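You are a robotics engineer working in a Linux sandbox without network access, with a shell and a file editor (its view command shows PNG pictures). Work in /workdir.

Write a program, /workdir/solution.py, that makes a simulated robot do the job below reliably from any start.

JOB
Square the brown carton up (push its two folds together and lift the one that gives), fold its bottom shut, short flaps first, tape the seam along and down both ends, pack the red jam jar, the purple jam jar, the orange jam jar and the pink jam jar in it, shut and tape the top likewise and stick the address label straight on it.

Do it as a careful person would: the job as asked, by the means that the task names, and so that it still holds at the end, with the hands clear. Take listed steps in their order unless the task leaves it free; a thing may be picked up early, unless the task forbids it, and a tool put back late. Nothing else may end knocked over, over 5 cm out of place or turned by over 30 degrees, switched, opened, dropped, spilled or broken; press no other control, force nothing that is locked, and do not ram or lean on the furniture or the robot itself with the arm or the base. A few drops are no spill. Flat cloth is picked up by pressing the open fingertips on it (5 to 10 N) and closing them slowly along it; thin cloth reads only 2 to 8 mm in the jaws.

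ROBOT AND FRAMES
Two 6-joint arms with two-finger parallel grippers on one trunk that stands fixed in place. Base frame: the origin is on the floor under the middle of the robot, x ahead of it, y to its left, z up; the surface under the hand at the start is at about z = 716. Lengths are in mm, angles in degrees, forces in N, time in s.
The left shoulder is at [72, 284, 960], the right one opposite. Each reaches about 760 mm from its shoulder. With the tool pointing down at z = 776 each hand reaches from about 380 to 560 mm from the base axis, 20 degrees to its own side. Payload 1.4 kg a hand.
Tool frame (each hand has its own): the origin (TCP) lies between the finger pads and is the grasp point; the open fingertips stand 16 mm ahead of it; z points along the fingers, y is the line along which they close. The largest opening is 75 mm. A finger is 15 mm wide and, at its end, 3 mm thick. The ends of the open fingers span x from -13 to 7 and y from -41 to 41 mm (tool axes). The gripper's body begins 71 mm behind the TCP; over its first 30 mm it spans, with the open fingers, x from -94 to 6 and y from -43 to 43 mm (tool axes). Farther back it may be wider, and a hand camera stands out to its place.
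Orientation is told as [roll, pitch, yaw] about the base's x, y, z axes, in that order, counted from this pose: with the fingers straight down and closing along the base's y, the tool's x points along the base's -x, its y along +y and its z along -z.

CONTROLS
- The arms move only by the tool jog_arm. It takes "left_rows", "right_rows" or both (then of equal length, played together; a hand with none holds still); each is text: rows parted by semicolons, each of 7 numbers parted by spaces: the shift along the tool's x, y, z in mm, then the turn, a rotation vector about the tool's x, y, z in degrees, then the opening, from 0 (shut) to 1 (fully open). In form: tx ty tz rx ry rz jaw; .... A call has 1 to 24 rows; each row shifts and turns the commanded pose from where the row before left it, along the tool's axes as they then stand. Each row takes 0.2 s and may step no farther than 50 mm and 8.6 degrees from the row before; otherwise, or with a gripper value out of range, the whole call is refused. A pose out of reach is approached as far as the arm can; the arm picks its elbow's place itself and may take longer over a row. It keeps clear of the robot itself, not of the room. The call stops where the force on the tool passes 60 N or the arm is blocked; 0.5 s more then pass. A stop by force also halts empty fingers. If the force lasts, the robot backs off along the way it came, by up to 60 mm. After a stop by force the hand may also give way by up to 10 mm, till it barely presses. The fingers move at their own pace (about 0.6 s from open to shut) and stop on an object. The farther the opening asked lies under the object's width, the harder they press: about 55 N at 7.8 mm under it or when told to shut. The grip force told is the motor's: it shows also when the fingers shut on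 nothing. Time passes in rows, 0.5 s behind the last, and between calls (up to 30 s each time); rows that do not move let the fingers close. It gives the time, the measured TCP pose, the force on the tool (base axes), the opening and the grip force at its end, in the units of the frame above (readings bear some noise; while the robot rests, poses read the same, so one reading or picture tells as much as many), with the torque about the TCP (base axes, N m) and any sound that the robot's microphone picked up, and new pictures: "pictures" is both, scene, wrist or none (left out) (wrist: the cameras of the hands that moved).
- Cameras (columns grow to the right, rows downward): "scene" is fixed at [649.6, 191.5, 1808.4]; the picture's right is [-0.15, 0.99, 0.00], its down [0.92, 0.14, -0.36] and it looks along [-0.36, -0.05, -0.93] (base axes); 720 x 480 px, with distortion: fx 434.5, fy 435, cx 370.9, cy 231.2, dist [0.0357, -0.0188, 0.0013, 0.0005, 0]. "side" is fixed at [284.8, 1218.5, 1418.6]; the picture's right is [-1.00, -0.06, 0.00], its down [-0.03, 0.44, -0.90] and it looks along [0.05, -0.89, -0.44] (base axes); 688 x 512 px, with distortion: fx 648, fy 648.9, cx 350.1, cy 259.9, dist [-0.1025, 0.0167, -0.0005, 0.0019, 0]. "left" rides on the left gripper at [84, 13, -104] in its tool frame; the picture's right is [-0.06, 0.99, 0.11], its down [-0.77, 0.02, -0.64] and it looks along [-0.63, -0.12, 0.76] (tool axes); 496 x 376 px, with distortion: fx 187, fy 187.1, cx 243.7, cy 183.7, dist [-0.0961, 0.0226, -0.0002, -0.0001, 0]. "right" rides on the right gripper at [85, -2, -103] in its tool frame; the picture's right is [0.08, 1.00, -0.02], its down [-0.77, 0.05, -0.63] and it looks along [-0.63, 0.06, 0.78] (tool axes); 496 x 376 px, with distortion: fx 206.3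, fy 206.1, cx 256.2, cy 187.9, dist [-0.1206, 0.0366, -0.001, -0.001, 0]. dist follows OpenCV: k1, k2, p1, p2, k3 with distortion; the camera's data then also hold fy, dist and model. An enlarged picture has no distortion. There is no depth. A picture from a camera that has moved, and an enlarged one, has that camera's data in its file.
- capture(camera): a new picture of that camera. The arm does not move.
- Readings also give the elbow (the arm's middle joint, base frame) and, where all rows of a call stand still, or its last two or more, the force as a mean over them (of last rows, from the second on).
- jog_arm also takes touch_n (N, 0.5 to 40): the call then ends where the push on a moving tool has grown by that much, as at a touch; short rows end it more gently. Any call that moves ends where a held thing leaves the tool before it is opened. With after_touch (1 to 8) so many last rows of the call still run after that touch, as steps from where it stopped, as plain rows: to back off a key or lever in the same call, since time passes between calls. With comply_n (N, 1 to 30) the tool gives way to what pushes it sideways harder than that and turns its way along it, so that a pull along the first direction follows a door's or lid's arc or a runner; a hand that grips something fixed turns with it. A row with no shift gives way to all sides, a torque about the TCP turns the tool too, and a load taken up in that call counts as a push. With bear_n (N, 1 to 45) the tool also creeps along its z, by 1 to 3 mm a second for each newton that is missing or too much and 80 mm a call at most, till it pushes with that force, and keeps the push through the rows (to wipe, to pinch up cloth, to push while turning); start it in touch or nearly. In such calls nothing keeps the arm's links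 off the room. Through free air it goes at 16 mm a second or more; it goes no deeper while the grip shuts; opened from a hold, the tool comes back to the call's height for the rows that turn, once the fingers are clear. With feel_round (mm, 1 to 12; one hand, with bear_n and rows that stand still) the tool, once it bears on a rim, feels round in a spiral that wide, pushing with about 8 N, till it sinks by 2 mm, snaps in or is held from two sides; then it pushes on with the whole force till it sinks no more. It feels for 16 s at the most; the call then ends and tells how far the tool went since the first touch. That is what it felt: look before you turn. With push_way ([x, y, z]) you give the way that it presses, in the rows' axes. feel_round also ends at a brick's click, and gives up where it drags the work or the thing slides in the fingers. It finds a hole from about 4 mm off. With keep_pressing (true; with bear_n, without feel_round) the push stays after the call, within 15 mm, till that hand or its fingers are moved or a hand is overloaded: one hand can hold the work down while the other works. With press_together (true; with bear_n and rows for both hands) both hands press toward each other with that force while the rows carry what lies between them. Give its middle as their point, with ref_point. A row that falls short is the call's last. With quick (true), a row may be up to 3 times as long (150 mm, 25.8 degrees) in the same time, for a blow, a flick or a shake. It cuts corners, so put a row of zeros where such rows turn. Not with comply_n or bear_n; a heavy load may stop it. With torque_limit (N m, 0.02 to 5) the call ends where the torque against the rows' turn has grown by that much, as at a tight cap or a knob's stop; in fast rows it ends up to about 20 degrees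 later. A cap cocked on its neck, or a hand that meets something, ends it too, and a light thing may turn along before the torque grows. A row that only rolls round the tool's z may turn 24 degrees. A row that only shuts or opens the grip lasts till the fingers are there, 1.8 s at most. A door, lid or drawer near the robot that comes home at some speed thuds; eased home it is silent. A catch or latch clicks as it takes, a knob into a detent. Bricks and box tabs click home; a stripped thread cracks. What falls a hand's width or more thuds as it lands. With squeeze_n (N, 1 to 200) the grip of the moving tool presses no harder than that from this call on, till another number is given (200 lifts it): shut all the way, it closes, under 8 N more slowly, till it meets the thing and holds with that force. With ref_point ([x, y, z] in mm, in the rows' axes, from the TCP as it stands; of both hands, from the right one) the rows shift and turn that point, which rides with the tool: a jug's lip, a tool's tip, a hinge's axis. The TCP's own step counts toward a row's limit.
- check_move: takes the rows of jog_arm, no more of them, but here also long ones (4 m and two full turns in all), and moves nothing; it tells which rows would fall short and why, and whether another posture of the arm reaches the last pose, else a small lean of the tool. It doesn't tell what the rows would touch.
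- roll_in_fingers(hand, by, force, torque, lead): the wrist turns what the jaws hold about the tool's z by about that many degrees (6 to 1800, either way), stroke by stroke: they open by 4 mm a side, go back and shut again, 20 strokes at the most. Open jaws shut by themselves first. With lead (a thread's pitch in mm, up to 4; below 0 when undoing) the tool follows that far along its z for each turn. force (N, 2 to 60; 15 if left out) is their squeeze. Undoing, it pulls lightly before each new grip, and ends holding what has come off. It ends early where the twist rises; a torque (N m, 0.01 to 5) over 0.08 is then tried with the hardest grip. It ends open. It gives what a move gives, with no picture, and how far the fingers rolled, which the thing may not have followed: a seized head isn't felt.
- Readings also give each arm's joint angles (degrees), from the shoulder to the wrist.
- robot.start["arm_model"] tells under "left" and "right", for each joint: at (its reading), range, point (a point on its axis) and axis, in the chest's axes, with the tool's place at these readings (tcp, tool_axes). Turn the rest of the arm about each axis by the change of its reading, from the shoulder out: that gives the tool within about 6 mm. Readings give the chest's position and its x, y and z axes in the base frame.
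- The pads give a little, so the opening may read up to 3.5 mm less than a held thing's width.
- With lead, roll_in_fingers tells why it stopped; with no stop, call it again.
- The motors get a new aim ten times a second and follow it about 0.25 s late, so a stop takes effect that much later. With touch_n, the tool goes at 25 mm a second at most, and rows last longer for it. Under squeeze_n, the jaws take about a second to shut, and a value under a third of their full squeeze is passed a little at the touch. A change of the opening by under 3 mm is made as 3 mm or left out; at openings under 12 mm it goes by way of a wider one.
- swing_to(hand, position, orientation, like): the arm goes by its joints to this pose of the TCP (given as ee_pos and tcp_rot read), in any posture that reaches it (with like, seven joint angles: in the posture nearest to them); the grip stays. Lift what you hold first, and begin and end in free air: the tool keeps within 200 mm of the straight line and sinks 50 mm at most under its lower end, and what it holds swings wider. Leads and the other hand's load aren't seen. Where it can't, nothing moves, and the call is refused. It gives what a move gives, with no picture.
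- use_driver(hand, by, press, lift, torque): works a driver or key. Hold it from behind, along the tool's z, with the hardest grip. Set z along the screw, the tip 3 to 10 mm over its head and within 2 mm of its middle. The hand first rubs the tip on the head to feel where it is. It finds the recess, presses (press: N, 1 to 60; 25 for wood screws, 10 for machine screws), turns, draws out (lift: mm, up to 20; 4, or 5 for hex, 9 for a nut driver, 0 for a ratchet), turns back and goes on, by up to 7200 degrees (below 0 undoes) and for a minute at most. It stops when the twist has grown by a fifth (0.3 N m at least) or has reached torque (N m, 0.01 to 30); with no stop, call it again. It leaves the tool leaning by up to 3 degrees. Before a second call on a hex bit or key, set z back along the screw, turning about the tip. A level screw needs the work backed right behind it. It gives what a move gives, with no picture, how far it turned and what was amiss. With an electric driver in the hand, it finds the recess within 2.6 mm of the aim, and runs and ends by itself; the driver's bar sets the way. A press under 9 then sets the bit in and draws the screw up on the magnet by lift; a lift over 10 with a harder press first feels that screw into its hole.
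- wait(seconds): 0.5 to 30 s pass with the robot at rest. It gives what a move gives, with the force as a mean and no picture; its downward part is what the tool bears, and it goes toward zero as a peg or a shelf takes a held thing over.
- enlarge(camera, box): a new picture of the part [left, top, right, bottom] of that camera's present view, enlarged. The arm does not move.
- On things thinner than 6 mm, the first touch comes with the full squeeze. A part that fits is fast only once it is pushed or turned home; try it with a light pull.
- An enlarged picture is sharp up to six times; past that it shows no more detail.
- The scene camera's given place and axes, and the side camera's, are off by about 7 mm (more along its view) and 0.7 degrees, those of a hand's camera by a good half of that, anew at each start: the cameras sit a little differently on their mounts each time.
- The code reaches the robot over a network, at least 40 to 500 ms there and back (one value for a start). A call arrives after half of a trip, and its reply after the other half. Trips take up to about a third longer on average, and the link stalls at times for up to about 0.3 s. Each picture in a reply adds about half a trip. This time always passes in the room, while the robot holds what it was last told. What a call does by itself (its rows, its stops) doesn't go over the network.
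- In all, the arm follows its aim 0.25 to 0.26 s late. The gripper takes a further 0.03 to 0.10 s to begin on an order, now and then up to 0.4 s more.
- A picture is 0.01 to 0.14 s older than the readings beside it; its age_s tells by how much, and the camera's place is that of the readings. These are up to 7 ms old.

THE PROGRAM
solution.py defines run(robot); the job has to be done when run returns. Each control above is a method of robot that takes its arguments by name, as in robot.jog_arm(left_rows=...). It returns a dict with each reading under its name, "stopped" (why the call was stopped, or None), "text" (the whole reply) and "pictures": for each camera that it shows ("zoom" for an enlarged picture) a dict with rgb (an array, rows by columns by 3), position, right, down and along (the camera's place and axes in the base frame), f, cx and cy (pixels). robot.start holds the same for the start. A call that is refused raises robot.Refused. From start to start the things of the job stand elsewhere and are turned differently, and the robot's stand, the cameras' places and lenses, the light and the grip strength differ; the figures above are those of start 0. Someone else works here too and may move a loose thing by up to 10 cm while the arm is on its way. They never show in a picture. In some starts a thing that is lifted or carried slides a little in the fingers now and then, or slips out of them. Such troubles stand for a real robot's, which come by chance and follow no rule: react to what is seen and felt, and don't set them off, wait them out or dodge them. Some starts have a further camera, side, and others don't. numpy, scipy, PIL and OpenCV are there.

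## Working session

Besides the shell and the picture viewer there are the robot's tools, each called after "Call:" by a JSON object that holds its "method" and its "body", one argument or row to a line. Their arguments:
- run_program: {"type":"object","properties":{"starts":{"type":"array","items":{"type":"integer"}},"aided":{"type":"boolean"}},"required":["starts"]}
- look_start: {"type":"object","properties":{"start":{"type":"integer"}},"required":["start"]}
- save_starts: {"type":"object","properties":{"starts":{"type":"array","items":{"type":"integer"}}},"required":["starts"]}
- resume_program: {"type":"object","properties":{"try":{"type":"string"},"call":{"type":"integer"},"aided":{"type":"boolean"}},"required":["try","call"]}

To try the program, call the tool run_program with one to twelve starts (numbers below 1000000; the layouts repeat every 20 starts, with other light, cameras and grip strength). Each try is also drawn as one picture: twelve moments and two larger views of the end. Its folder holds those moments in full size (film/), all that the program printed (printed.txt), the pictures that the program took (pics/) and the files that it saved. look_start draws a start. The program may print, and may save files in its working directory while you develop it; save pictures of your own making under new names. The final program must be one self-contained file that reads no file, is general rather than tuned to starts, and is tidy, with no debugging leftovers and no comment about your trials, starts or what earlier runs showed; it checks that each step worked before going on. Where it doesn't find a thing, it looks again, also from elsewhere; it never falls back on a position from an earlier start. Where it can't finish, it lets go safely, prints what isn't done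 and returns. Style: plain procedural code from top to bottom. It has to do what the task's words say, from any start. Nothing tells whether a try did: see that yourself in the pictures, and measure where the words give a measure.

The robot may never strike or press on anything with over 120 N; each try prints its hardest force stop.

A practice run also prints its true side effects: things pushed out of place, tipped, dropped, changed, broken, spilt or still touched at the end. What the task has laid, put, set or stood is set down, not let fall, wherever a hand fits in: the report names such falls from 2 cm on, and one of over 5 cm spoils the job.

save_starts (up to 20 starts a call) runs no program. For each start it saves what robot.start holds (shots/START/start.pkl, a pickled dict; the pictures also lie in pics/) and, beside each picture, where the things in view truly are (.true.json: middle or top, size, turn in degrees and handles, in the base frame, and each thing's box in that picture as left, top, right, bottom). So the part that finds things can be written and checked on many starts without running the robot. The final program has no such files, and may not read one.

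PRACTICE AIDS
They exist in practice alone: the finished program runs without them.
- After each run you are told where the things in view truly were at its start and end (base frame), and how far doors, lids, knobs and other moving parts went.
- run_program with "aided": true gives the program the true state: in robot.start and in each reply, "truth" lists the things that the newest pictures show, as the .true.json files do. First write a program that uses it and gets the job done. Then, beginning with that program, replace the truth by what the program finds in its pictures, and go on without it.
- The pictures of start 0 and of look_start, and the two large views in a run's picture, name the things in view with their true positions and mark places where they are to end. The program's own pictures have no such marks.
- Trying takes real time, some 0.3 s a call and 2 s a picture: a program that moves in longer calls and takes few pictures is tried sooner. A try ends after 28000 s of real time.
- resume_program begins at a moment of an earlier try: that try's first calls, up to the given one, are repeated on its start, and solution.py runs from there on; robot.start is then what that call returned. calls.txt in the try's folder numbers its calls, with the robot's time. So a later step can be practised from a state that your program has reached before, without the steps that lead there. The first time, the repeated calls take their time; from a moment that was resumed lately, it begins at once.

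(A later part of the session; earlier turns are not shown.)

Call:
{"method": "run_program", "body": {
  "starts": [38,42,45,50,51,53,43,54],
  "aided": true
}}

```text
start 38: the program ran to its end; ended at 1274 s after 612 calls; force stops 0; side effects: none; picture: runs/089_start38/film.png
truly, at the start (base frame, mm): jam jar middle [416.0, -338.0, 752.0], turned -123.0 degrees; brown carton inside top [389.0, 114.0, 792.0], turned -111.0 degrees; jam jar middle [388.0, -271.0, 752.0], turned -77.0 degrees; jam jar middle [461.0, -255.0, 752.0], turned -79.0 degrees; jam jar middle [513.0, -317.0, 752.0], turned -17.0 degrees; address label middle [495.0, 429.0, 789.0], turned -59.0 degrees; hand towel middle [301.0, -788.0, 874.0], its own corners [[158.0, -1021.0, 874.0], [457.0, -1006.0, 874.0], [439.0, -564.0, 874.0], [140.0, -578.0, 874.0]], 100% lying open; soap bar drawer middle [329.0, -723.0, 769.0], slid to 0.0 (shut 0.0, open 270.0); red tape gun middle [420.0, 277.0, 742.0], turned 2.0 degrees; label feeder middle [517.0, 443.0, 751.0], turned -59.0 degrees; jar tray middle [438.0, -301.0, 720.0], turned -67.0 degrees; brown carton left bottom flap middle [360.0, 152.0, 722.0], turned to 0.0 degrees (shut 90.0, open 0.0); brown carton front bottom flap middle [347.0, 130.0, 715.0], turned to 0.0 degrees (shut 90.0, open 0.0); moth block drawer middle [653.0, -721.0, 769.0], slid to 0.0 (shut 0.0, open 270.0); brown carton left wall middle [437.0, 122.0, 722.0], turned to 2.0 degrees (shut 90.0, open 0.0)
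truly, at the end (base frame, mm): brown carton middle [385.0, 25.0, 763.0], turned 38.0 degrees; jam jar middle [452.0, 13.0, 754.0], turned -154.0 degrees; brown carton inside top [432.0, -35.0, 721.0], turned 38.0 degrees; jam jar middle [498.0, -44.0, 754.0], turned 49.0 degrees; jam jar middle [372.0, -34.0, 754.0], turned -108.0 degrees; jam jar middle [421.0, -98.0, 754.0], turned 115.0 degrees; address label middle [424.0, -15.0, 814.0], turned -51.0 degrees; hand towel middle [301.0, -788.0, 874.0], its own corners [[158.0, -1021.0, 874.0], [457.0, -1006.0, 874.0], [439.0, -564.0, 874.0], [140.0, -578.0, 874.0]], 100% lying open; soap bar drawer middle [329.0, -723.0, 769.0], slid to 0.0 (shut 0.0, open 270.0)
truly, parts that move: soap bar drawer slides from 0 (shut) to 270 (open) mm: 0 at the start, 0 to 0 on the way, 0 at the end; brown carton left bottom flap turns from 90 (shut) to 0 (open) degrees: 0 at the start, 0 to 104.6 on the way, 89.7 at the end; brown carton front bottom flap turns from 90 (shut) to 0 (open) degrees: 0 at the start, -0.1 to 90.3 on the way, 90 at the end; moth block drawer slides from 0 (shut) to 270 (open) mm: 0 at the start, 0 to 0 on the way, 0 at the end; brown carton left wall turns from 90 (shut) to 0 (open) degrees: 2 at the start, 2 to 92.5 on the way, 91.6 at the end; brown carton left top flap turns from 90 (shut) to 0 (open) degrees: 0 at the start, -2.5 to 102 on the way, 89.9 at the end; brown carton back bottom flap turns from 90 (shut) to 0 (open) degrees: 0 at the start, -74 to 90.3 on the way, 90 at the end; brown carton right bottom flap turns from 90 (shut) to 0 (open) degrees: -0 at the start, -2.2 to 101.8 on the way, 89.7 at the end
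The carton is packed, taped and labelled.

start 42: the program ran to its end; ended at 1279 s after 677 calls; force stops 0; side effects: none; picture: runs/089_start42/film.png
truly, at the start (base frame, mm): brown carton middle [499.0, 112.0, 720.0], turned -116.0 degrees; jam jar middle [361.0, -297.0, 760.0], turned 146.0 degrees; brown carton inside top [461.0, 131.0, 797.0], turned -116.0 degrees; jam jar middle [409.0, -232.0, 760.0], turned 15.0 degrees; jam jar middle [455.0, -356.0, 760.0], turned -19.0 degrees; jam jar middle [480.0, -281.0, 760.0], turned 119.0 degrees; address label middle [549.0, 507.0, 793.0], turned -115.0 degrees; hand towel middle [296.0, -746.0, 879.0], its own corners [[135.0, -967.0, 879.0], [434.0, -975.0, 879.0], [450.0, -533.0, 879.0], [151.0, -525.0, 879.0]], 100% lying open; brown carton back bottom flap middle [357.0, 14.0, 729.0], turned to 0.0 degrees (shut 90.0, open 0.0); brown carton front bottom flap middle [422.0, 150.0, 720.0], turned to 0.0 degrees (shut 90.0, open 0.0); brown carton left bottom flap middle [436.0, 171.0, 727.0], turned to 0.0 degrees (shut 90.0, open 0.0); soap bar drawer middle [329.0, -684.0, 774.0], slid to 0.0 (shut 0.0, open 270.0); brown carton right bottom flap middle [350.0, -10.0, 723.0], turned to -0.0 degrees (shut 90.0, open 0.0); brown carton back wall middle [435.0, -23.0, 729.0], turned to 178.0 degrees (shut 90.0, open 0.0); brown carton left wall middle [510.0, 135.0, 727.0], turned to 2.0 degrees (shut 90.0, open 0.0); brown carton right wall middle [424.0, -46.0, 723.0], turned to 2.0 degrees (shut 90.0, open 0.0)
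truly, at the end (base frame, mm): brown carton middle [491.0, -44.0, 768.0], turned -145.0 degrees; jam jar middle [459.0, 69.0, 762.0], turned 66.0 degrees; brown carton inside top [448.0, 19.0, 726.0], turned -145.0 degrees; jam jar middle [500.0, 14.0, 762.0], turned 138.0 degrees; jam jar middle [388.0, 21.0, 762.0], turned -110.0 degrees; jam jar middle [429.0, -38.0, 762.0], turned -113.0 degrees; address label middle [432.0, 32.0, 820.0], turned 125.0 degrees; hand towel middle [296.0, -746.0, 879.0], its own corners [[135.0, -967.0, 879.0], [434.0, -975.0, 879.0], [450.0, -533.0, 879.0], [151.0, -525.0, 879.0]], 100% lying open; soap bar drawer middle [329.0, -684.0, 774.0], slid to 0.0 (shut 0.0, open 270.0)
truly, parts that move: brown carton back bottom flap turns from 90 (shut) to 0 (open) degrees: 0 at the start, -71.9 to 90.4 on the way, 90 at the end; brown carton front bottom flap turns from 90 (shut) to 0 (open) degrees: 0 at the start, -3.8 to 90.3 on the way, 90 at the end; brown carton left bottom flap turns from 90 (shut) to 0 (open) degrees: 0 at the start, -0.6 to 105.4 on the way, 89.7 at the end; soap bar drawer slides from 0 (shut) to 270 (open) mm: 0 at the start, 0 to 0 on the way, 0 at the end; brown carton right bottom flap turns from 90 (shut) to 0 (open) degrees: -0 at the start, -0.3 to 104.1 on the way, 89.7 at the end; brown carton back wall turns from 90 (shut) to 0 (open) degrees: 178 at the start, 45 to 178 on the way, 90.6 at the end; brown carton left wall turns from 90 (shut) to 0 (open) degrees: 2 at the start, 2 to 135 on the way, 89.4 at the end; brown carton right wall turns from 90 (shut) to 0 (open) degrees: 2 at the start, 2 to 135 on the way, 89.4 at the end
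Could not shut and tape the bottom: the carton was not found.
Could not shut and tape the bottom: the long flap has slipped from the finger.
Could not pack the pink jam jar: stopped in row 6 (right hand): the held thing left the tool; the commanded pose is now the measured one.
The carton is packed, taped and labelled.

start 45: the program ran to its end; ended at 1351 s after 700 calls; force stops 0; side effects: none; picture: runs/089_start45/film.png
truly, at the start (base frame, mm): brown carton middle [459.0, 174.0, 725.0], turned -98.0 degrees; jam jar middle [581.0, -218.0, 764.0], turned -60.0 degrees; brown carton inside top [417.0, 180.0, 802.0], turned -98.0 degrees; jam jar middle [536.0, -168.0, 764.0], turned -53.0 degrees; jam jar middle [513.0, -286.0, 764.0], turned 50.0 degrees; jam jar middle [462.0, -207.0, 764.0], turned 3.0 degrees; address label middle [463.0, 517.0, 799.0], turned -89.0 degrees; brown carton front bottom flap middle [373.0, 186.0, 725.0], turned to 0.0 degrees (shut 90.0, open 0.0); brown carton left bottom flap middle [381.0, 211.0, 732.0], turned to 0.0 degrees (shut 90.0, open 0.0); brown carton back bottom flap middle [352.0, 38.0, 735.0], turned to 0.0 degrees (shut 90.0, open 0.0); brown carton right bottom flap middle [352.0, 13.0, 728.0], turned to -0.0 degrees (shut 90.0, open 0.0); brown carton left wall middle [462.0, 199.0, 732.0], turned to 2.0 degrees (shut 90.0, open 0.0); hand towel middle [322.0, -706.0, 884.0], its own corners [[182.0, -941.0, 885.0], [480.0, -922.0, 885.0], [456.0, -480.0, 885.0], [158.0, -499.0, 885.0]], 100% lying open; brown carton back wall middle [437.0, 26.0, 735.0], turned to 178.0 degrees (shut 90.0, open 0.0); soap bar drawer middle [349.0, -641.0, 779.0], slid to 0.0 (shut 0.0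, open 270.0); brown carton right wall middle [434.0, 1.0, 728.0], turned to 2.0 degrees (shut 90.0, open 0.0)
truly, at the end (base frame, mm): brown carton middle [387.0, 79.0, 774.0], turned 34.0 degrees; jam jar middle [442.0, 72.0, 766.0], turned 124.0 degrees; brown carton inside top [429.0, 15.0, 731.0], turned 34.0 degrees; jam jar middle [479.0, 12.0, 766.0], turned 107.0 degrees; jam jar middle [367.0, 20.0, 766.0], turned -6.0 degrees; jam jar middle [404.0, -36.0, 766.0], turned 126.0 degrees; address label middle [463.0, 517.0, 799.0], turned -89.0 degrees; brown carton back top flap middle [450.0, -18.0, 822.0], turned to 90.3 degrees (shut 90.0, open 0.0); brown carton left top flap middle [376.0, -21.0, 818.0], turned to 90.0 degrees (shut 90.0, open 0.0); brown carton right top flap middle [482.0, 50.0, 818.0], turned to 90.0 degrees (shut 90.0, open 0.0); brown carton front top flap middle [408.0, 47.0, 822.0], turned to 90.3 degrees (shut 90.0, open 0.0); red tape gun middle [323.0, 416.0, 753.0], turned 80.0 degrees; brown carton back wall middle [471.0, -49.0, 774.0], turned to 89.9 degrees (shut 90.0, open 0.0); brown carton left wall middle [344.0, -42.0, 774.0], turned to 90.1 degrees (shut 90.0, open 0.0); brown carton right wall middle [514.0, 71.0, 774.0], turned to 90.1 degrees (shut 90.0, open 0.0); brown carton back bottom flap middle [450.0, -18.0, 725.0], turned to 90.0 degrees (shut 90.0, open 0.0)
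truly, parts that move: brown carton front bottom flap turns from 90 (shut) to 0 (open) degrees: 0 at the start, -0.1 to 90.3 on the way, 90 at the end; brown carton left bottom flap turns from 90 (shut) to 0 (open) degrees: 0 at the start, -0.1 to 99.8 on the way, 89.7 at the end; brown carton back bottom flap turns from 90 (shut) to 0 (open) degrees: 0 at the start, -76.9 to 90.3 on the way, 90 at the end; brown carton right bottom flap turns from 90 (shut) to 0 (open) degrees: -0 at the start, -0.8 to 98.6 on the way, 89.7 at the end; brown carton left wall turns from 90 (shut) to 0 (open) degrees: 2 at the start, 2 to 92.5 on the way, 90.1 at the end; brown carton back wall turns from 90 (shut) to 0 (open) degrees: 178 at the start, 45 to 178 on the way, 89.9 at the end; soap bar drawer slides from 0 (shut) to 270 (open) mm: 0 at the start, 0 to 0 on the way, 0 at the end; brown carton right wall turns from 90 (shut) to 0 (open) degrees: 2 at the start, 2 to 135 on the way, 90.1 at the end
Could not shut and tape the top: the hand is held back.
Could not shut and tape the top: the hand is held back.
Could not shut and tape the top: the hand is held back.
Not done: shut and tape the top, put the tape gun back, stick the label on.

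start 50: the program ran to its end; ended at 1153 s after 638 calls; force stops 0; side effects: none; picture: runs/089_start50/film.png
truly, at the start (base frame, mm): brown carton middle [360.0, 188.0, 722.0], turned -88.0 degrees; jam jar middle [407.0, -265.0, 759.0], turned -36.0 degrees; brown carton inside top [318.0, 187.0, 799.0], turned -88.0 degrees; jam jar middle [459.0, -202.0, 759.0], turned -87.0 degrees; jam jar middle [336.0, -184.0, 759.0], turned -140.0 degrees; jam jar middle [422.0, -131.0, 759.0], turned 127.0 degrees; address label middle [370.0, 560.0, 796.0], turned -51.0 degrees; brown carton left wall middle [359.0, 214.0, 729.0], turned to 2.0 degrees (shut 90.0, open 0.0); brown carton left bottom flap middle [277.0, 210.0, 729.0], turned to 0.0 degrees (shut 90.0, open 0.0); brown carton front bottom flap middle [274.0, 185.0, 722.0], turned to 0.0 degrees (shut 90.0, open 0.0); brown carton left top flap middle [442.0, 217.0, 729.0], turned to 0.0 degrees (shut 90.0, open 0.0); brown carton front top flap middle [447.0, 192.0, 722.0], turned to 0.0 degrees (shut 90.0, open 0.0); jar tray middle [410.0, -191.0, 726.0], turned 132.0 degrees; brown carton right bottom flap middle [285.0, 10.0, 725.0], turned to -0.0 degrees (shut 90.0, open 0.0); brown carton back bottom flap middle [280.0, 35.0, 731.0], turned to 0.0 degrees (shut 90.0, open 0.0); brown carton back wall middle [366.0, 39.0, 731.0], turned to 178.0 degrees (shut 90.0, open 0.0)
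truly, at the end (base frame, mm): brown carton middle [356.0, 139.0, 770.0], turned 40.0 degrees; jam jar middle [414.0, 133.0, 761.0], turned -101.0 degrees; brown carton inside top [405.0, 80.0, 728.0], turned 40.0 degrees; jam jar middle [463.0, 77.0, 761.0], turned 55.0 degrees; jam jar middle [345.0, 78.0, 761.0], turned 169.0 degrees; jam jar middle [391.0, 22.0, 761.0], turned -104.0 degrees; address label middle [381.0, 102.0, 821.0], turned 129.0 degrees; hand towel middle [337.0, -679.0, 881.0], its own corners [[210.0, -920.0, 881.0], [507.0, -886.0, 881.0], [460.0, -446.0, 881.0], [163.0, -480.0, 881.0]], 100% lying open; soap bar drawer middle [361.0, -612.0, 776.0], slid to 0.0 (shut 0.0, open 270.0); label feeder middle [390.0, 577.0, 758.0], turned -51.0 degrees
truly, parts that move: brown carton left wall turns from 90 (shut) to 0 (open) degrees: 2 at the start, 2 to 92.5 on the way, 92 at the end; brown carton left bottom flap turns from 90 (shut) to 0 (open) degrees: 0 at the start, -0.3 to 101.1 on the way, 89.7 at the end; brown carton front bottom flap turns from 90 (shut) to 0 (open) degrees: 0 at the start, -0.1 to 90.3 on the way, 90 at the end; brown carton left top flap turns from 90 (shut) to 0 (open) degrees: 0 at the start, -2 to 93.4 on the way, 89.8 at the end; brown carton front top flap turns from 90 (shut) to 0 (open) degrees: 0 at the start, -9.3 to 90.3 on the way, 90.1 at the end; brown carton right bottom flap turns from 90 (shut) to 0 (open) degrees: -0 at the start, -1.6 to 97.8 on the way, 89.7 at the end; brown carton back bottom flap turns from 90 (shut) to 0 (open) degrees: 0 at the start, -76.2 to 90.3 on the way, 90 at the end; brown carton back wall turns from 90 (shut) to 0 (open) degrees: 178 at the start, 45 to 178 on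 the way, 88 at the end
Could not shut and tape the top: the flap does not fold.
The carton is packed, taped and labelled.

start 51: the program ran to its end; ended at 666 s after 274 calls; force stops 0; side effects: none; picture: runs/089_start51/film.png
truly, at the start (base frame, mm): brown carton middle [348.0, 9.0, 730.0], turned -93.0 degrees; jam jar middle [367.0, -402.0, 765.0], turned 61.0 degrees; brown carton inside top [306.0, 11.0, 807.0], turned -93.0 degrees; jam jar middle [301.0, -464.0, 765.0], turned 128.0 degrees; jam jar middle [327.0, -524.0, 765.0], turned -150.0 degrees; jam jar middle [400.0, -490.0, 765.0], turned -28.0 degrees; address label middle [375.0, 349.0, 803.0], turned -93.0 degrees; brown carton left bottom flap middle [267.0, 38.0, 736.0], turned to 0.0 degrees (shut 90.0, open 0.0); brown carton front bottom flap middle [261.0, 13.0, 730.0], turned to 0.0 degrees (shut 90.0, open 0.0); soap bar drawer middle [186.0, -799.0, 784.0], slid to 0.0 (shut 0.0, open 270.0); brown carton left wall middle [349.0, 34.0, 736.0], turned to 2.0 degrees (shut 90.0, open 0.0); hand towel middle [155.0, -862.0, 889.0], its own corners [[0.0, -1087.0, 889.0], [299.0, -1088.0, 889.0], [304.0, -645.0, 889.0], [5.0, -644.0, 889.0]], 100% lying open; brown carton back bottom flap middle [253.0, -136.0, 739.0], turned to 0.0 degrees (shut 90.0, open 0.0); brown carton back wall middle [340.0, -141.0, 739.0], turned to 178.0 degrees (shut 90.0, open 0.0); brown carton right bottom flap middle [256.0, -162.0, 732.0], turned to -0.0 degrees (shut 90.0, open 0.0); brown carton right wall middle [338.0, -166.0, 732.0], turned to 2.0 degrees (shut 90.0, open 0.0)
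truly, at the end (base frame, mm): brown carton middle [403.0, -79.0, 852.0], turned 37.0 degrees; jam jar middle [367.0, -402.0, 765.0], turned 61.0 degrees; brown carton inside top [357.0, -18.0, 894.0], turned 37.0 degrees; jam jar middle [301.0, -464.0, 765.0], turned 128.0 degrees; jam jar middle [327.0, -524.0, 765.0], turned -150.0 degrees; jam jar middle [400.0, -490.0, 765.0], turned -28.0 degrees; address label middle [375.0, 349.0, 803.0], turned -93.0 degrees; brown carton front bottom flap middle [397.0, -71.0, 937.0], turned to 14.9 degrees (shut 90.0, open 0.0); brown carton right bottom flap middle [436.0, 43.0, 935.0], turned to 1.3 degrees (shut 90.0, open 0.0); brown carton back bottom flap middle [298.0, 56.0, 934.0], turned to -26.7 degrees (shut 90.0, open 0.0); brown carton left bottom flap middle [304.0, -57.0, 905.0], turned to 76.8 degrees (shut 90.0, open 0.0); brown carton back wall middle [309.0, 43.0, 852.0], turned to 89.4 degrees (shut 90.0, open 0.0); brown carton right wall middle [437.0, 44.0, 852.0], turned to 90.6 degrees (shut 90.0, open 0.0); brown carton left wall middle [275.0, -80.0, 852.0], turned to 90.6 degrees (shut 90.0, open 0.0); brown carton front top flap middle [404.0, -79.0, 766.0], turned to -1.5 degrees (shut 90.0, open 0.0); brown carton right top flap middle [437.0, 43.0, 770.0], turned to 1.0 degrees (shut 90.0, open 0.0)
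truly, parts that move: brown carton left bottom flap turns from 90 (shut) to 0 (open) degrees: 0 at the start, -3 to 106.6 on the way, 76.8 at the end; brown carton front bottom flap turns from 90 (shut) to 0 (open) degrees: 0 at the start, -0.1 to 26.2 on the way, 14.9 at the end; soap bar drawer slides from 0 (shut) to 270 (open) mm: 0 at the start, 0 to 0 on the way, 0 at the end; brown carton left wall turns from 90 (shut) to 0 (open) degrees: 2 at the start, 2 to 135 on the way, 90.6 at the end; brown carton back bottom flap turns from 90 (shut) to 0 (open) degrees: 0 at the start, -69.4 to 0 on the way, -26.7 at the end; brown carton back wall turns from 90 (shut) to 0 (open) degrees: 178 at the start, 45 to 178 on the way, 89.4 at the end; brown carton right bottom flap turns from 90 (shut) to 0 (open) degrees: -0 at the start, -0.2 to 5.8 on the way, 1.3 at the end; brown carton right wall turns from 90 (shut) to 0 (open) degrees: 2 at the start, 2 to 135 on the way, 90.6 at the end
Could not shut and tape the bottom: row 1 (row 1: the arm would meet the other arm; short by 16.0 mm and 6.0 degrees).
Could not shut and tape the bottom: the flap does not fold.
Could not shut and tape the bottom: the flap does not fold.
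Not done: shut and tape the bottom, turn the carton over, set the carton straight, pack the red jam jar, pack the purple jam jar, pack the orange jam jar, pack the pink jam jar, shut and tape the top, put the tape gun back, stick the label on.

start 53: the program ran to its end; ended at 517 s after 287 calls; force stops 0; side effects: none; picture: runs/089_start53/film.png
truly, at the start (base frame, mm): jam jar middle [455.0, -335.0, 751.0], turned 73.0 degrees; brown carton inside top [295.0, 97.0, 790.0], turned -99.0 degrees; jam jar middle [413.0, -236.0, 751.0], turned 63.0 degrees; jam jar middle [391.0, -371.0, 751.0], turned 72.0 degrees; jam jar middle [347.0, -274.0, 751.0], turned -46.0 degrees; address label middle [362.0, 433.0, 787.0], turned -83.0 degrees; brown carton back bottom flap middle [228.0, -44.0, 723.0], turned to 0.0 degrees (shut 90.0, open 0.0); brown carton front bottom flap middle [252.0, 104.0, 714.0], turned to 0.0 degrees (shut 90.0, open 0.0); brown carton left bottom flap middle [259.0, 129.0, 720.0], turned to 0.0 degrees (shut 90.0, open 0.0); brown carton back wall middle [313.0, -57.0, 723.0], turned to 178.0 degrees (shut 90.0, open 0.0); soap bar drawer middle [209.0, -726.0, 767.0], slid to 0.0 (shut 0.0, open 270.0); brown carton left wall middle [341.0, 115.0, 720.0], turned to 2.0 degrees (shut 90.0, open 0.0); hand towel middle [179.0, -790.0, 873.0], its own corners [[31.0, -1019.0, 873.0], [330.0, -1011.0, 873.0], [322.0, -569.0, 873.0], [23.0, -577.0, 873.0]], 100% lying open; brown carton right wall middle [309.0, -82.0, 716.0], turned to 2.0 degrees (shut 90.0, open 0.0); brown carton back top flap middle [398.0, -71.0, 723.0], turned to 0.0 degrees (shut 90.0, open 0.0); brown carton left top flap middle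 [422.0, 102.0, 720.0], turned to 0.0 degrees (shut 90.0, open 0.0)
truly, at the end (base frame, mm): brown carton middle [430.0, -10.0, 836.0], turned 41.0 degrees; jam jar middle [455.0, -335.0, 751.0], turned 73.0 degrees; brown carton inside top [381.0, 49.0, 878.0], turned 41.0 degrees; jam jar middle [413.0, -236.0, 751.0], turned 63.0 degrees; jam jar middle [391.0, -371.0, 751.0], turned 72.0 degrees; jam jar middle [347.0, -274.0, 751.0], turned -46.0 degrees; address label middle [362.0, 433.0, 787.0], turned -83.0 degrees; brown carton front bottom flap middle [411.0, 13.0, 908.0], turned to 50.8 degrees (shut 90.0, open 0.0); brown carton back bottom flap middle [330.0, 117.0, 921.0], turned to -12.6 degrees (shut 90.0, open 0.0); brown carton right bottom flap middle [430.0, 93.0, 883.0], turned to 85.1 degrees (shut 90.0, open 0.0); brown carton left bottom flap middle [335.0, 8.0, 881.0], turned to 88.7 degrees (shut 90.0, open 0.0); brown carton back wall middle [335.0, 111.0, 836.0], turned to 92.4 degrees (shut 90.0, open 0.0); brown carton right wall middle [460.0, 117.0, 836.0], turned to 87.5 degrees (shut 90.0, open 0.0); brown carton left wall middle [305.0, -16.0, 836.0], turned to 87.6 degrees (shut 90.0, open 0.0); brown carton front top flap middle [431.0, -10.0, 750.0], turned to -1.5 degrees (shut 90.0, open 0.0); brown carton right top flap middle [460.0, 117.0, 753.0], turned to 0.3 degrees (shut 90.0, open 0.0)
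truly, parts that move: brown carton back bottom flap turns from 90 (shut) to 0 (open) degrees: 0 at the start, -73.7 to 0 on the way, -12.6 at the end; brown carton front bottom flap turns from 90 (shut) to 0 (open) degrees: 0 at the start, -1.4 to 90.3 on the way, 50.8 at the end; brown carton left bottom flap turns from 90 (shut) to 0 (open) degrees: 0 at the start, -2.7 to 99.2 on the way, 88.7 at the end; brown carton back wall turns from 90 (shut) to 0 (open) degrees: 178 at the start, 45 to 178 on the way, 92.4 at the end; soap bar drawer slides from 0 (shut) to 270 (open) mm: 0 at the start, 0 to 0 on the way, 0 at the end; brown carton left wall turns from 90 (shut) to 0 (open) degrees: 2 at the start, 2 to 135 on the way, 87.6 at the end; brown carton right wall turns from 90 (shut) to 0 (open) degrees: 2 at the start, 2 to 135 on the way, 87.5 at the end; brown carton back top flap turns from 90 (shut) to 0 (open) degrees: 0 at the start, -1.3 to 6.9 on the way, 6.9 at the end
Could not shut and tape the bottom: the long flap has slipped from the finger.
Could not shut and tape the bottom: the long flap has slipped from the finger.
Could not shut and tape the bottom: the flap does not fold.
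Not done: shut and tape the bottom, turn the carton over, set the carton straight, pack the red jam jar, pack the purple jam jar, pack the orange jam jar, pack the pink jam jar, shut and tape the top, put the tape gun back, stick the label on.

start 43: the program ran to its end; ended at 1353 s after 709 calls; force stops 0; side effects: none; picture: runs/089_start43/film.png
truly, at the start (base frame, mm): brown carton middle [342.0, 13.0, 728.0], turned -113.0 degrees; jam jar middle [354.0, -365.0, 765.0], turned 19.0 degrees; brown carton inside top [303.0, 30.0, 805.0], turned -113.0 degrees; jam jar middle [258.0, -346.0, 765.0], turned 100.0 degrees; jam jar middle [233.0, -450.0, 765.0], turned -85.0 degrees; jam jar middle [310.0, -450.0, 765.0], turned -69.0 degrees; address label middle [369.0, 368.0, 802.0], turned -103.0 degrees; label feeder middle [394.0, 362.0, 764.0], turned -103.0 degrees; red tape gun middle [347.0, 216.0, 755.0], turned -2.0 degrees; brown carton right top flap middle [348.0, -181.0, 731.0], turned to -0.0 degrees (shut 90.0, open 0.0); brown carton back top flap middle [361.0, -159.0, 737.0], turned to 0.0 degrees (shut 90.0, open 0.0); brown carton right wall middle [272.0, -148.0, 731.0], turned to 2.0 degrees (shut 90.0, open 0.0); brown carton back wall middle [282.0, -125.0, 737.0], turned to 178.0 degrees (shut 90.0, open 0.0); jar tray middle [278.0, -410.0, 733.0], turned -106.0 degrees; brown carton right bottom flap middle [196.0, -115.0, 731.0], turned to -0.0 degrees (shut 90.0, open 0.0); brown carton back bottom flap middle [203.0, -90.0, 737.0], turned to 0.0 degrees (shut 90.0, open 0.0)
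truly, at the end (base frame, mm): brown carton middle [442.0, -97.0, 776.0], turned -141.0 degrees; jam jar middle [407.0, 18.0, 767.0], turned -33.0 degrees; brown carton inside top [394.0, -37.0, 734.0], turned -141.0 degrees; jam jar middle [453.0, -39.0, 767.0], turned -70.0 degrees; jam jar middle [338.0, -39.0, 767.0], turned -136.0 degrees; jam jar middle [380.0, -91.0, 767.0], turned 60.0 degrees; address label middle [399.0, 366.0, 802.0], turned -97.0 degrees; hand towel middle [150.0, -846.0, 887.0], its own corners [[-3.0, -1072.0, 887.0], [296.0, -1070.0, 887.0], [296.0, -628.0, 887.0], [-2.0, -630.0, 887.0]], 100% lying open; soap bar drawer middle [180.0, -783.0, 782.0], slid to 0.0 (shut 0.0, open 270.0)
truly, parts that move: brown carton right top flap turns from 90 (shut) to 0 (open) degrees: -0 at the start, -3.3 to 99.6 on the way, 89.9 at the end; brown carton back top flap turns from 90 (shut) to 0 (open) degrees: 0 at the start, -0.5 to 90.3 on the way, 90.2 at the end; brown carton right wall turns from 90 (shut) to 0 (open) degrees: 2 at the start, 2 to 135 on the way, 91.5 at the end; brown carton back wall turns from 90 (shut) to 0 (open) degrees: 178 at the start, 45 to 178 on the way, 88.5 at the end; brown carton right bottom flap turns from 90 (shut) to 0 (open) degrees: -0 at the start, -0.3 to 100.7 on the way, 89.7 at the end; brown carton back bottom flap turns from 90 (shut) to 0 (open) degrees: 0 at the start, -74 to 90.3 on the way, 90 at the end; soap bar drawer slides from 0 (shut) to 270 (open) mm: 0 at the start, 0 to 0 on the way, 0 at the end; moth block drawer slides from 0 (shut) to 270 (open) mm: 0 at the start, 0 to 0 on the way, 0 at the end
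Could not stick the label on: the label is not straight on the carton.
Could not stick the label on: the label is not straight on the carton.
Could not stick the label on: the label is not straight on the carton.
Not done: stick the label on.

start 54: the program ran to its end; ended at 549 s after 285 calls; force stops 0; side effects: none; picture: runs/089_start54/film.png
truly, at the start (base frame, mm): brown carton middle [450.0, 0.0, 717.0], turned -75.0 degrees; jam jar middle [528.0, -445.0, 753.0], turned 168.0 degrees; brown carton inside top [409.0, -10.0, 794.0], turned -75.0 degrees; jam jar middle [460.0, -366.0, 753.0], turned -82.0 degrees; jam jar middle [366.0, -404.0, 753.0], turned -10.0 degrees; jam jar middle [414.0, -466.0, 753.0], turned -165.0 degrees; address label middle [540.0, 400.0, 790.0], turned -119.0 degrees; label feeder middle [563.0, 387.0, 753.0], turned -119.0 degrees; red tape gun middle [476.0, 210.0, 744.0], turned 16.0 degrees; brown carton back bottom flap middle [404.0, -167.0, 726.0], turned to 0.0 degrees (shut 90.0, open 0.0); brown carton right bottom flap middle [414.0, -190.0, 720.0], turned to -0.0 degrees (shut 90.0, open 0.0); brown carton back wall middle [488.0, -145.0, 726.0], turned to 178.0 degrees (shut 90.0, open 0.0); brown carton right wall middle [494.0, -169.0, 720.0], turned to 2.0 degrees (shut 90.0, open 0.0); jar tray middle [447.0, -422.0, 721.0], turned -161.0 degrees; brown carton front bottom flap middle [366.0, -22.0, 717.0], turned to 0.0 degrees (shut 90.0, open 0.0); brown carton left bottom flap middle [364.0, 4.0, 723.0], turned to 0.0 degrees (shut 90.0, open 0.0)
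truly, at the end (base frame, mm): brown carton middle [460.0, -76.0, 839.0], turned 30.0 degrees; jam jar middle [528.0, -445.0, 753.0], turned 168.0 degrees; brown carton inside top [422.0, -10.0, 881.0], turned 30.0 degrees; jam jar middle [460.0, -366.0, 753.0], turned -82.0 degrees; jam jar middle [366.0, -404.0, 753.0], turned -10.0 degrees; jam jar middle [414.0, -466.0, 753.0], turned -165.0 degrees; address label middle [540.0, 400.0, 790.0], turned -119.0 degrees; brown carton front bottom flap middle [445.0, -51.0, 911.0], turned to 50.8 degrees (shut 90.0, open 0.0); brown carton back bottom flap middle [386.0, 62.0, 925.0], turned to -5.4 degrees (shut 90.0, open 0.0); brown carton left bottom flap middle [370.0, -42.0, 884.0], turned to 88.7 degrees (shut 90.0, open 0.0); brown carton right bottom flap middle [479.0, 25.0, 887.0], turned to 85.1 degrees (shut 90.0, open 0.0); brown carton back wall middle [388.0, 59.0, 839.0], turned to 92.5 degrees (shut 90.0, open 0.0); brown carton left wall middle [336.0, -60.0, 839.0], turned to 87.5 degrees (shut 90.0, open 0.0); brown carton right wall middle [512.0, 43.0, 839.0], turned to 87.5 degrees (shut 90.0, open 0.0); brown carton front top flap middle [461.0, -77.0, 753.0], turned to -0.8 degrees (shut 90.0, open 0.0); brown carton left top flap middle [336.0, -60.0, 757.0], turned to -0.2 degrees (shut 90.0, open 0.0)
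truly, parts that move: brown carton back bottom flap turns from 90 (shut) to 0 (open) degrees: 0 at the start, -82.7 to 7 on the way, -5.4 at the end; brown carton right bottom flap turns from 90 (shut) to 0 (open) degrees: -0 at the start, -0.8 to 100.5 on the way, 85.1 at the end; brown carton back wall turns from 90 (shut) to 0 (open) degrees: 178 at the start, 45 to 178 on the way, 92.5 at the end; brown carton right wall turns from 90 (shut) to 0 (open) degrees: 2 at the start, 2 to 135 on the way, 87.5 at the end; brown carton front bottom flap turns from 90 (shut) to 0 (open) degrees: 0 at the start, -0.1 to 90.3 on the way, 50.8 at the end; brown carton left bottom flap turns from 90 (shut) to 0 (open) degrees: 0 at the start, -3.1 to 100.7 on the way, 88.7 at the end; soap bar drawer slides from 0 (shut) to 270 (open) mm: 0 at the start, 0 to 0 on the way, 0 at the end; brown carton left wall turns from 90 (shut) to 0 (open) degrees: 2 at the start, 2 to 106.7 on the way, 87.5 at the end
Could not shut and tape the bottom: the flap does not fold.
Could not shut and tape the bottom: the flap does not fold.
Could not shut and tape the bottom: the flap does not fold.
Not done: shut and tape the bottom, turn the carton over, set the carton straight, pack the red jam jar, pack the purple jam jar, pack the orange jam jar, pack the pink jam jar, shut and tape the top, put the tape gun back, stick the label on.
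```

```bash
cd /workdir; cat > dev/t <<'E'
#!/bin/bash
# usage: t run start nth before [after]
dev/l $1 0 $2 | grep -v "   lag" | awk -v n=$3 -v b=$4 -v a=${5:-0} '{L[NR]=$0} /TROUBLE/{c++; if(c==n)k=NR} END{for(i=k-b;i<=k+a;i++)print L[i]}' | cut -c1-190 | sed 's/ sd[0-9.]*//; s/(0,0,0,0)(/(/; s/out of reach, approached as far as the arm can//'
E
chmod +x dev/t; echo 53; dev/t 089 53 1 9; echo 54;  dev/t 089 54 1 10; echo 42; dev/t 089 42 1 10; grep -h -E "fold 66|@ out .*sk|flat \(" runs/089_start{38,43,45,50}/log.txt | cut -c1-150 | sed 's/ t90 r-\?0//; s/nan/_/g'
```

```text
53
[172] off -3
[174] @ short (343,86,836) y43 sk90 (1,_,1,_)(-35,94,0,95) L(391,39,172) F(0,-1,-6) g75 R(314,-60,284) F(0,0,0) g0
[176] see 2 (342,86,836) y43 sk90 (-32,87,-2,90) (0.88) ERR (-1,0,0) y0 sk0 (-1,_,-1,_)(4,-8,-2,-5)
[184] @ bent (341,88,836) y42 sk89 (1,_,1,_)(-35,96,19,96) L(388,41,170) F(0,-1,-6) g75 R(339,-79,244) F(2,1,-1) g38
[187]    ~lean r 8
[189]   fold 66 F6.0 lag 8 (-35,102,47,98) at (1,9,-1) ytrs (0,0,0,-1) r(-2,-45,81) l(0,1,42) F(1,4,-8) F(0,-2,-4)
[189]    !! HANDS 4 / 28 -8
[192] @ out (309,128,836) y40 sk90 (_,_,-1,0)(-35,83,19,80) L(300,132,280) F(1,-1,-1) g0 R(406,-10,133) F(0,0,-1) g0
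[192] flat (18,11,45)
[192] TROUBLE the long flap has slipped from the finger shut_and_tape:2157 fold_flaps:1714
54
[204]   fold 66 F7.9 lag 7 (-38,100,54,101) at (0,10,-1) ytrs (0,0,0,2) r(-2,-46,77) l(0,5,40) F(1,5,-9) F(0,-2,-5)
[204]    !! HANDS 4 / 29 -12
[207] @ out (392,48,839) y33 sk92 (_,_,-1,0)(-38,90,90,90) L(355,99,275) F(0,-1,-1) g0 R(451,-52,180) F(0,2,-11) g0
[207] flat (1,6,-2)
[210]   fold 24 F5.0 lag -8 (4,90,90,90) at (0,14,-1) ytrs (0,0,0,2) l(3,29,116) r(-3,-39,55) F(0,-1,-1) F(0,5,-14)
[212]   fold 58 F4.2 lag 0 (4,90,90,90) at (0,14,-1) ytrs (0,0,0,2) l(1,13,87) r(-3,-39,55) F(0,-3,-4) F(0,2,-14)
[214]   fold 88 F4.2 lag 19 (6,90,90,90) at (0,13,-1) ytrs (0,0,0,2) l(4,0,80) r(-2,-40,55) F(-1,-4,-10) F(0,1,-14)
[216]   fold 88 F8.0 lag 18 (6,90,90,90) at (0,13,-1) ytrs (0,0,0,2) l(3,0,78) r(-2,-40,55) F(-1,-4,-13) F(0,1,-14)
[218]   fold 88 F10.0 lag 17 (7,90,90,90) at (0,13,-1) ytrs (0,0,0,2) l(2,-1,77) r(-2,-40,55) F(-1,-4,-14) F(0,1,-14)
[220]   fold 88 F10.0 lag 17 (7,90,90,90) at (0,13,-1) ytrs (0,0,0,2) l(3,-1,77) r(-2,-40,55) F(-1,-4,-14) F(0,1,-14)
[220] TROUBLE the flap does not fold shut_and_tape:2157 fold_flaps:1717 fold:1636
42
[113]    ~lean r 16
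[117] see 1 (524,155,719) y-81 sk93 (0,1,-34,0)(0,1,3,1) (0.99) ERR (-2,0,-2) y1 sk0 (0,0,1,0)(_,0,3,_)
[117] ===== 3 stand the carton up 412
[117] pinch left 44 25 12
[120] see 1 (524,155,719) y-81 sk93 (0,1,-34,0)(0,1,3,0) (0.99) ERR (-2,0,-2) y0 sk0 (_,_,4,1)
[124] @ pinched (557,227,720) y-52 t-1 r0 sk93 (0,1,-34,2)(_,_,0,0) L(417,250,82) F(0,0,0) g3 R(105,-634,324) F(0,0,0) g0
[127] @ stood (378,105,844) y-86 t-91 r52 sk74 (-34,22,-4,1)(_,0,1,_) L(356,-22,223) F(-1,-2,-1) g3 R(105,-634,324) F(0,0,0) g0
[129] ===== 4 shut and tape the bottom 457
[133] see 3 (389,111,841) y44 sk105 (-32,1,0,2) (0.33,0.54) ERR (-3,-1,-1) y1 sk0 (0,_,_,0)(2,0,1,-4)
[137] see 3 (378,103,841) y43 sk97 (-34,3,1,2) (0.33,0.39) ERR (-13,-9,-1) y0 sk-8 (0,_,_,0)(0,2,2,-5)
[138] TROUBLE the carton was not found shut_and_tape:2156 set_right:1519 see_standing:1421 see_carton:1274
[199]   fold 66 F6.0 lag 10 (0,104,45,102) at (-1,9,-3) ytrs (-0,0,-0,-2) r(2,-49,80) l(4,6,39) F(1,5,-7) F(-0,-2,-4)
[201]   fold 66 F7.8 lag 5 (0,105,52,102) at (-1,9,-3) ytrs (-0,-0,-0,-2) r(2,-47,76) l(3,5,39) F(1,5,-8) F(-0,-2,-4)
[204] @ out (373,32,837) y30 sk88 (_,_,-1,0)(0,90,90,90) L(363,56,293) F(-0,0,1) g0 R(435,-67,178) F(-0,2,-10) g0
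[204] flat (-1,5,-0)
[484]   fold 66 F6.0 lag 12 (1,104,44,102) at (0,2,-2) ytrs (0,0,-0,2) r(1,-44,82) l(6,8,39) F(2,5,-8) F(-1,-0,-3)
[486]   fold 66 F8.1 lag 5 (1,104,52,102) at (0,1,-2) ytrs (0,0,-0,2) r(1,-41,78) l(6,8,39) F(1,5,-9) F(-1,-1,-3)
[489] @ out (389,28,763) y36 sk92 (_,90,90,_)(1,90,90,90) L(369,52,216) F(-1,2,2) g0 R(455,-62,105) F(-1,2,-11) g0
[489] flat (-2,7,-2)
[190]   fold 66 F6.0 lag 9 (-36,101,50,98) at (0,5,-3) ytrs (1,0,0,-2) r(-3,-42,82) l(6,7,42) F(3,5,-8) F(-1,-2,-4)
[192]   fold 66 F7.6 lag 2 (-36,101,58,98) at (1,4,-3) ytrs (1,0,0,-2) r(-4,-38,78) l(5,7,42) F(1,4,-8) F(-1,-2,-4)
[195] @ out (343,29,850) y40 sk88 (_,_,0,-0)(-36,90,90,90) L(306,80,276) F(-0,0,1) g0 R(412,-57,178) F(-0,2,-11) g0
[195] flat (3,4,0)
[473]   fold 66 F6.0 lag 9 (1,100,52,100) at (1,0,-3) ytrs (0,-0,-0,2) r(-7,-42,80) l(2,11,42) F(3,6,-9) F(-1,-2,-4)
[475]   fold 66 F7.7 lag 2 (1,100,61,99) at (1,0,-3) ytrs (0,0,0,2) r(-7,-39,75) l(2,11,42) F(2,5,-9) F(-1,-2,-4)
[478] @ out (349,26,776) y39 sk92 (_,_,90,90)(1,90,90,90) L(327,47,221) F(-0,1,1) g0 R(412,-66,103) F(-0,3,-12) g0
[478] flat (6,7,-0)
[197]   fold 66 F6.0 lag 5 (0,100,53,99) at (-1,6,1) ytrs (-0,-0,-0,-0) r(0,-45,73) l(5,7,39) F(2,4,-7) F(-1,-2,-5)
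[200] @ out (374,87,847) y31 sk90 (_,_,-2,0)(0,90,90,90) L(361,109,293) F(-0,1,1) g0 R(433,-12,178) F(-0,2,-11) g0
[200] flat (2,6,-1)
[510]   fold 66 F6.0 lag -0 (1,97,64,97) at (-0,-1,1) ytrs (-0,-0,0,0) r(0,-36,71) l(5,10,41) F(0,4,-6) F(-1,-1,-4)
[513] @ out (380,75,774) y33 sk90 (_,_,90,90)(1,90,90,90) L(361,101,219) F(-1,2,2) g0 R(440,-17,105) F(-0,3,-11) g0
[513] flat (1,7,-1)
[582] flat (3,3,1)
[648] flat (9,9,0)
[191]   fold 66 F6.0 lag 5 (0,101,49,98) at (-0,9,-1) ytrs (0,-0,0,-2) r(0,-49,74) l(5,4,41) F(1,4,-7) F(-1,-2,-4)
[194] @ out (352,141,844) y36 sk88 (_,_,-2,0)(0,90,90,90) L(338,165,294) F(0,-1,-0) g0 R(424,46,179) F(-0,2,-11) g0
[194] flat (-0,6,-1)
[477]   fold 66 F6.0 lag 8 (-9,95,52,93) at (1,0,-5) ytrs (-0,-0,-0,2) r(1,-39,81) l(1,14,48) F(2,5,-8) F(-0,-2,-5)
[480] @ out (355,139,770) y40 sk92 (_,_,90,90)(-9,90,90,90) L(321,173,221) F(2,-3,-3) g0 R(423,53,105) F(0,2,-10) g0
[480] flat (-2,5,2)
[507] flat (0,9,2)
```

```bash
cd /workdir && echo 42; dev/t 089 42 3 5 9 | grep -v "lid "; echo 45;  dev/l 089 528 45 | head -24 | cut -c1-170; echo 50; dev/t 089 50 1 5; echo 51; dev/t 089 51 1 18
```

```text
42
[461] tray (0.93,428.00,-308.00,-36.00,196.00)
[462] grasp (0,0,0) 22
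[464] LID 0.67 (480.0,-282.0,797.7,27.0) #3 ERR (0,-1,2)
[468] @ gripped in hand #3 (-4,1,34) g54.8 F (-1,0,1)
[469]    >> stopped in row 6 (right hand): the held thing left the tool; the commanded pose is now the measured one
[469] TROUBLE stopped in row 6 (right hand): the held thing left the tool; the commanded pose is now the measured one <lambda>:2200 pack_jar:1997 take_jar:1992 work:1141 move:375 play:263
[470]    ~lean l 24
[472]    ~lean r 8
[476] tray (0.93,428.00,-308.00,-36.00,196.00)
[477] grasp (0,0,0) 22
[479] LID 0.66 (472.0,-281.0,799.2,26.0) #3 ERR (2,0,3)
[483] @ gripped in hand #3 (1,1,39) g52.8 F (0,0,-1)
[486] see 2 (401,79,770) y35 t91 r0 sk89 (90,90,90,90)(-10,0,-2,-1) (0.95) ERR (-2,-2,2) y1 t1 r0 sk0 (_,_,0,0)(0,_,3,0)
[489] see 2 (401,79,770) y35 t91 r0 sk89 (90,90,90,90)(-10,0,-2,-1) (0.95) ERR (-2,-2,2) y0 t1 r0 sk0 (_,_,0,0)(0,0,3,0)
[494] @ in (41,35,-7)t0 z8 (43,-34,-7)t0 z8 (-45,35,-7)t0 z8 in hand #3 (-2,0,39) (-45,-36,-7)t0 z8 g52.8 F (1,0,-2)
45
== 45
[528] @ held (380,75,774) y33 sk90 (90,90,90,_)(90,90,89,90) L(378,74,172) F(-1,3,3) g0 R(438,35,102) F(0,0,-15) g0
[529] see 1 (380,75,773) y33 sk91 (90,90,90,90)(90,90,90,90) (1.00) sd1.6 ERR (0,1,0) y0 sk1 (0,0,0,_)(0,0,1,0)
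[535] gun (292.2,384.8,80.1) 0.87 0.91
[542] gun (292.2,384.9,80.1) 0.88 0.91
[548] @ taken gun (288,384,789) y80 t0 in hand (2,0,4) g21.9 ['snap']
[550]    lag (-2,-1,6)
[551]    lag (0,0,2)
[552]    lag (2,-2,6)
[553]    lag (-2,1,3)
[554]    lag (-10,-1,3)
[555] @ press gun (-151,-14,136) y41 t95 carton (-9,-1,1) y0 in hand (15,6,-9) roller (-116,1,5) F (3,2,2) R (18,11,51) g21.9 ['snap']
[556]    lag (22,-3,3)
[557]    lag (13,3,-6)
[558]    lag (-24,11,-10)
[559]    lag (-16,13,-10)
[560] TROUBLE the hand is held back shut_and_tape:2158 tape_seam:1853 tape_near_half:1820 home_in:1166
[572] see 3 (378,76,773) y33 sk90 (90,90,90,90)(52,90,51,90) (0.86,0.97) sd0.6 ERR (-2,1,0) y0 sk0 (0,_,_,0)(0,3,-1,3)
[576] see 3 (378,76,773) y33 sk90 (90,90,90,90)(52,53,51,59) (0.95) sd0.6 ERR (-2,1,0) y0 sk0 (0,_,_,0)(0,-34,0,-28)
[580] see 3 (380,76,774) y33 sk90 (90,90,90,90)(51,53,50,59) (0.80) sd0.8 ERR (0,1,0) y0 sk0 (0,_,0,_)(-1,-34,-1,-28)
[582] flat (3,3,1)
[585]   fold 88 F5.0 lag 0 (83,90,90,90) at (0,-1,0) ytrs (0,0,0,0) l(0,18,56) r(-3,-29,52) F(0,2,-3) F(1,2,-14)
[588] see 1 (379,75,773) y34 sk91 (90,90,90,90)(90,90,90,90) (0.98) sd1.8 ERR (-1,0,0) y0 sk0 (0,_,0,_)(0,0,0,0)
[593] @ held (380,75,774) y33 sk90 (90,90,90,_)(90,90,89,90) L(377,75,173) F(-2,3,3) g0 R(436,34,102) F(0,0,-15) g0
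50
[485]   fold 58 F6.5 lag 4 (16,90,90,90) at (2,0,-5) ytrs (0,0,0,2) l(5,20,98) r(-1,-31,55) F(-1,-4,-8) F(1,5,-14)
[487]   fold 88 F7.2 lag 21 (33,90,90,90) at (1,0,-4) ytrs (0,0,0,2) l(6,0,89) r(0,-32,54) F(-1,-4,-15) F(1,2,-14)
[489]   fold 88 F10.0 lag 20 (34,90,90,90) at (2,0,-5) ytrs (0,0,0,2) l(6,-1,88) r(0,-32,54) F(0,-3,-16) F(1,2,-14)
[491]   fold 88 F10.0 lag 20 (34,90,90,90) at (2,0,-5) ytrs (0,0,0,2) l(6,-1,88) r(0,-32,54) F(0,-3,-16) F(1,2,-14)
[493]   fold 88 F10.0 lag 20 (34,90,90,90) at (2,0,-5) ytrs (0,0,0,2) l(6,-1,88) r(0,-32,54) F(0,-3,-16) F(1,2,-14)
[493] TROUBLE the flap does not fold shut_and_tape:2157 fold_flaps:1717 fold:1636
51
[151] see 3 (339,11,853) y39 sk89 (-33,0,0,0) (0.94) ERR (-1,0,1) y0 sk0 (1,_,_,1)(1,0,0,0)
[155] see 3 (340,10,853) y39 sk88 (-35,1,1,-1) (0.77,0.77) ERR (0,-1,1) y0 sk-1 (_,-1,_,1)(-1,1,1,-1)
[160]   fold 24 F5.0 lag -5 (-34,0,0,26) at (-1,1,-1) ytrs (0,0,0,0) r(-75,-12,107) l(99,10,101) F(4,0,-1) F(-4,-1,-5)
[162]   fold 58 F4.5 lag -3 (-34,0,0,59) at (-1,0,-1) ytrs (0,0,0,0) r(-49,-12,83) l(100,10,101) F(2,0,-4) F(-2,-1,-5)
[164]   fold 92 F3.9 lag -3 (-34,0,0,94) at (-1,1,-1) ytrs (0,0,0,0) r(-39,-12,45) l(103,11,101) F(1,0,-4) F(0,0,-5)
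[168] @ near (346,14,852) y39 sk90 (_,_,1,-1)(-34,0,0,87) L(443,6,232) F(0,0,1) g75 R(340,-104,173) F(-1,0,-6) g0
[170]   fold 24 F4.5 lag -18 (-34,6,0,90) at (-35,-1,-1) ytrs (4,0,0,-2) l(101,7,97) r(-37,-7,50) F(-3,0,-1) F(2,1,-4)
[172]   fold 58 F2.7 lag -4 (-34,2,0,100) at (-58,0,-1) ytrs (5,0,0,-2) l(104,7,75) r(-29,-7,37) F(-1,0,-1) F(0,0,-2)
[174]   fold 90 F2.0 lag 6 (-34,2,0,104) at (-64,-2,-1) ytrs (4,0,0,-2) l(105,6,55) r(-28,-7,32) F(0,-2,-4) F(-1,0,-1)
[175] see 1 (286,-36,853) y43 sk87 (-34,84,0,90) (0.49,0.92) ERR (-1,0,1) y0 sk-1 (_,_,-1,1)(0,82,0,-14)
[175] off -65
[175]    ~lean l 10
[175]    !! HANDS 15 / 18 -9
[176]    >> left hand : row 9 (row 9: the arm would meet the other arm; short by 7.0 mm and 2.0 degrees)
[176]    !! HANDS 6 / 9 -9
[177]    >> left hand : row 1 (row 1: the arm would meet the other arm; short by 16.0 mm and 1.0 degrees)
[177]    !! HANDS 5 / 8 -9
[178]    >> left hand : row 1 (row 1: the arm would meet the other arm; short by 16.0 mm and 6.0 degrees)
[178] TROUBLE row 1 (row 1: the arm would meet the other arm; short by 16.0 mm and 6.0 degrees) shut_and_tape:2157 fold_flaps:1706 fold_short_flaps:1669 work:1141 move:375 play:263
```

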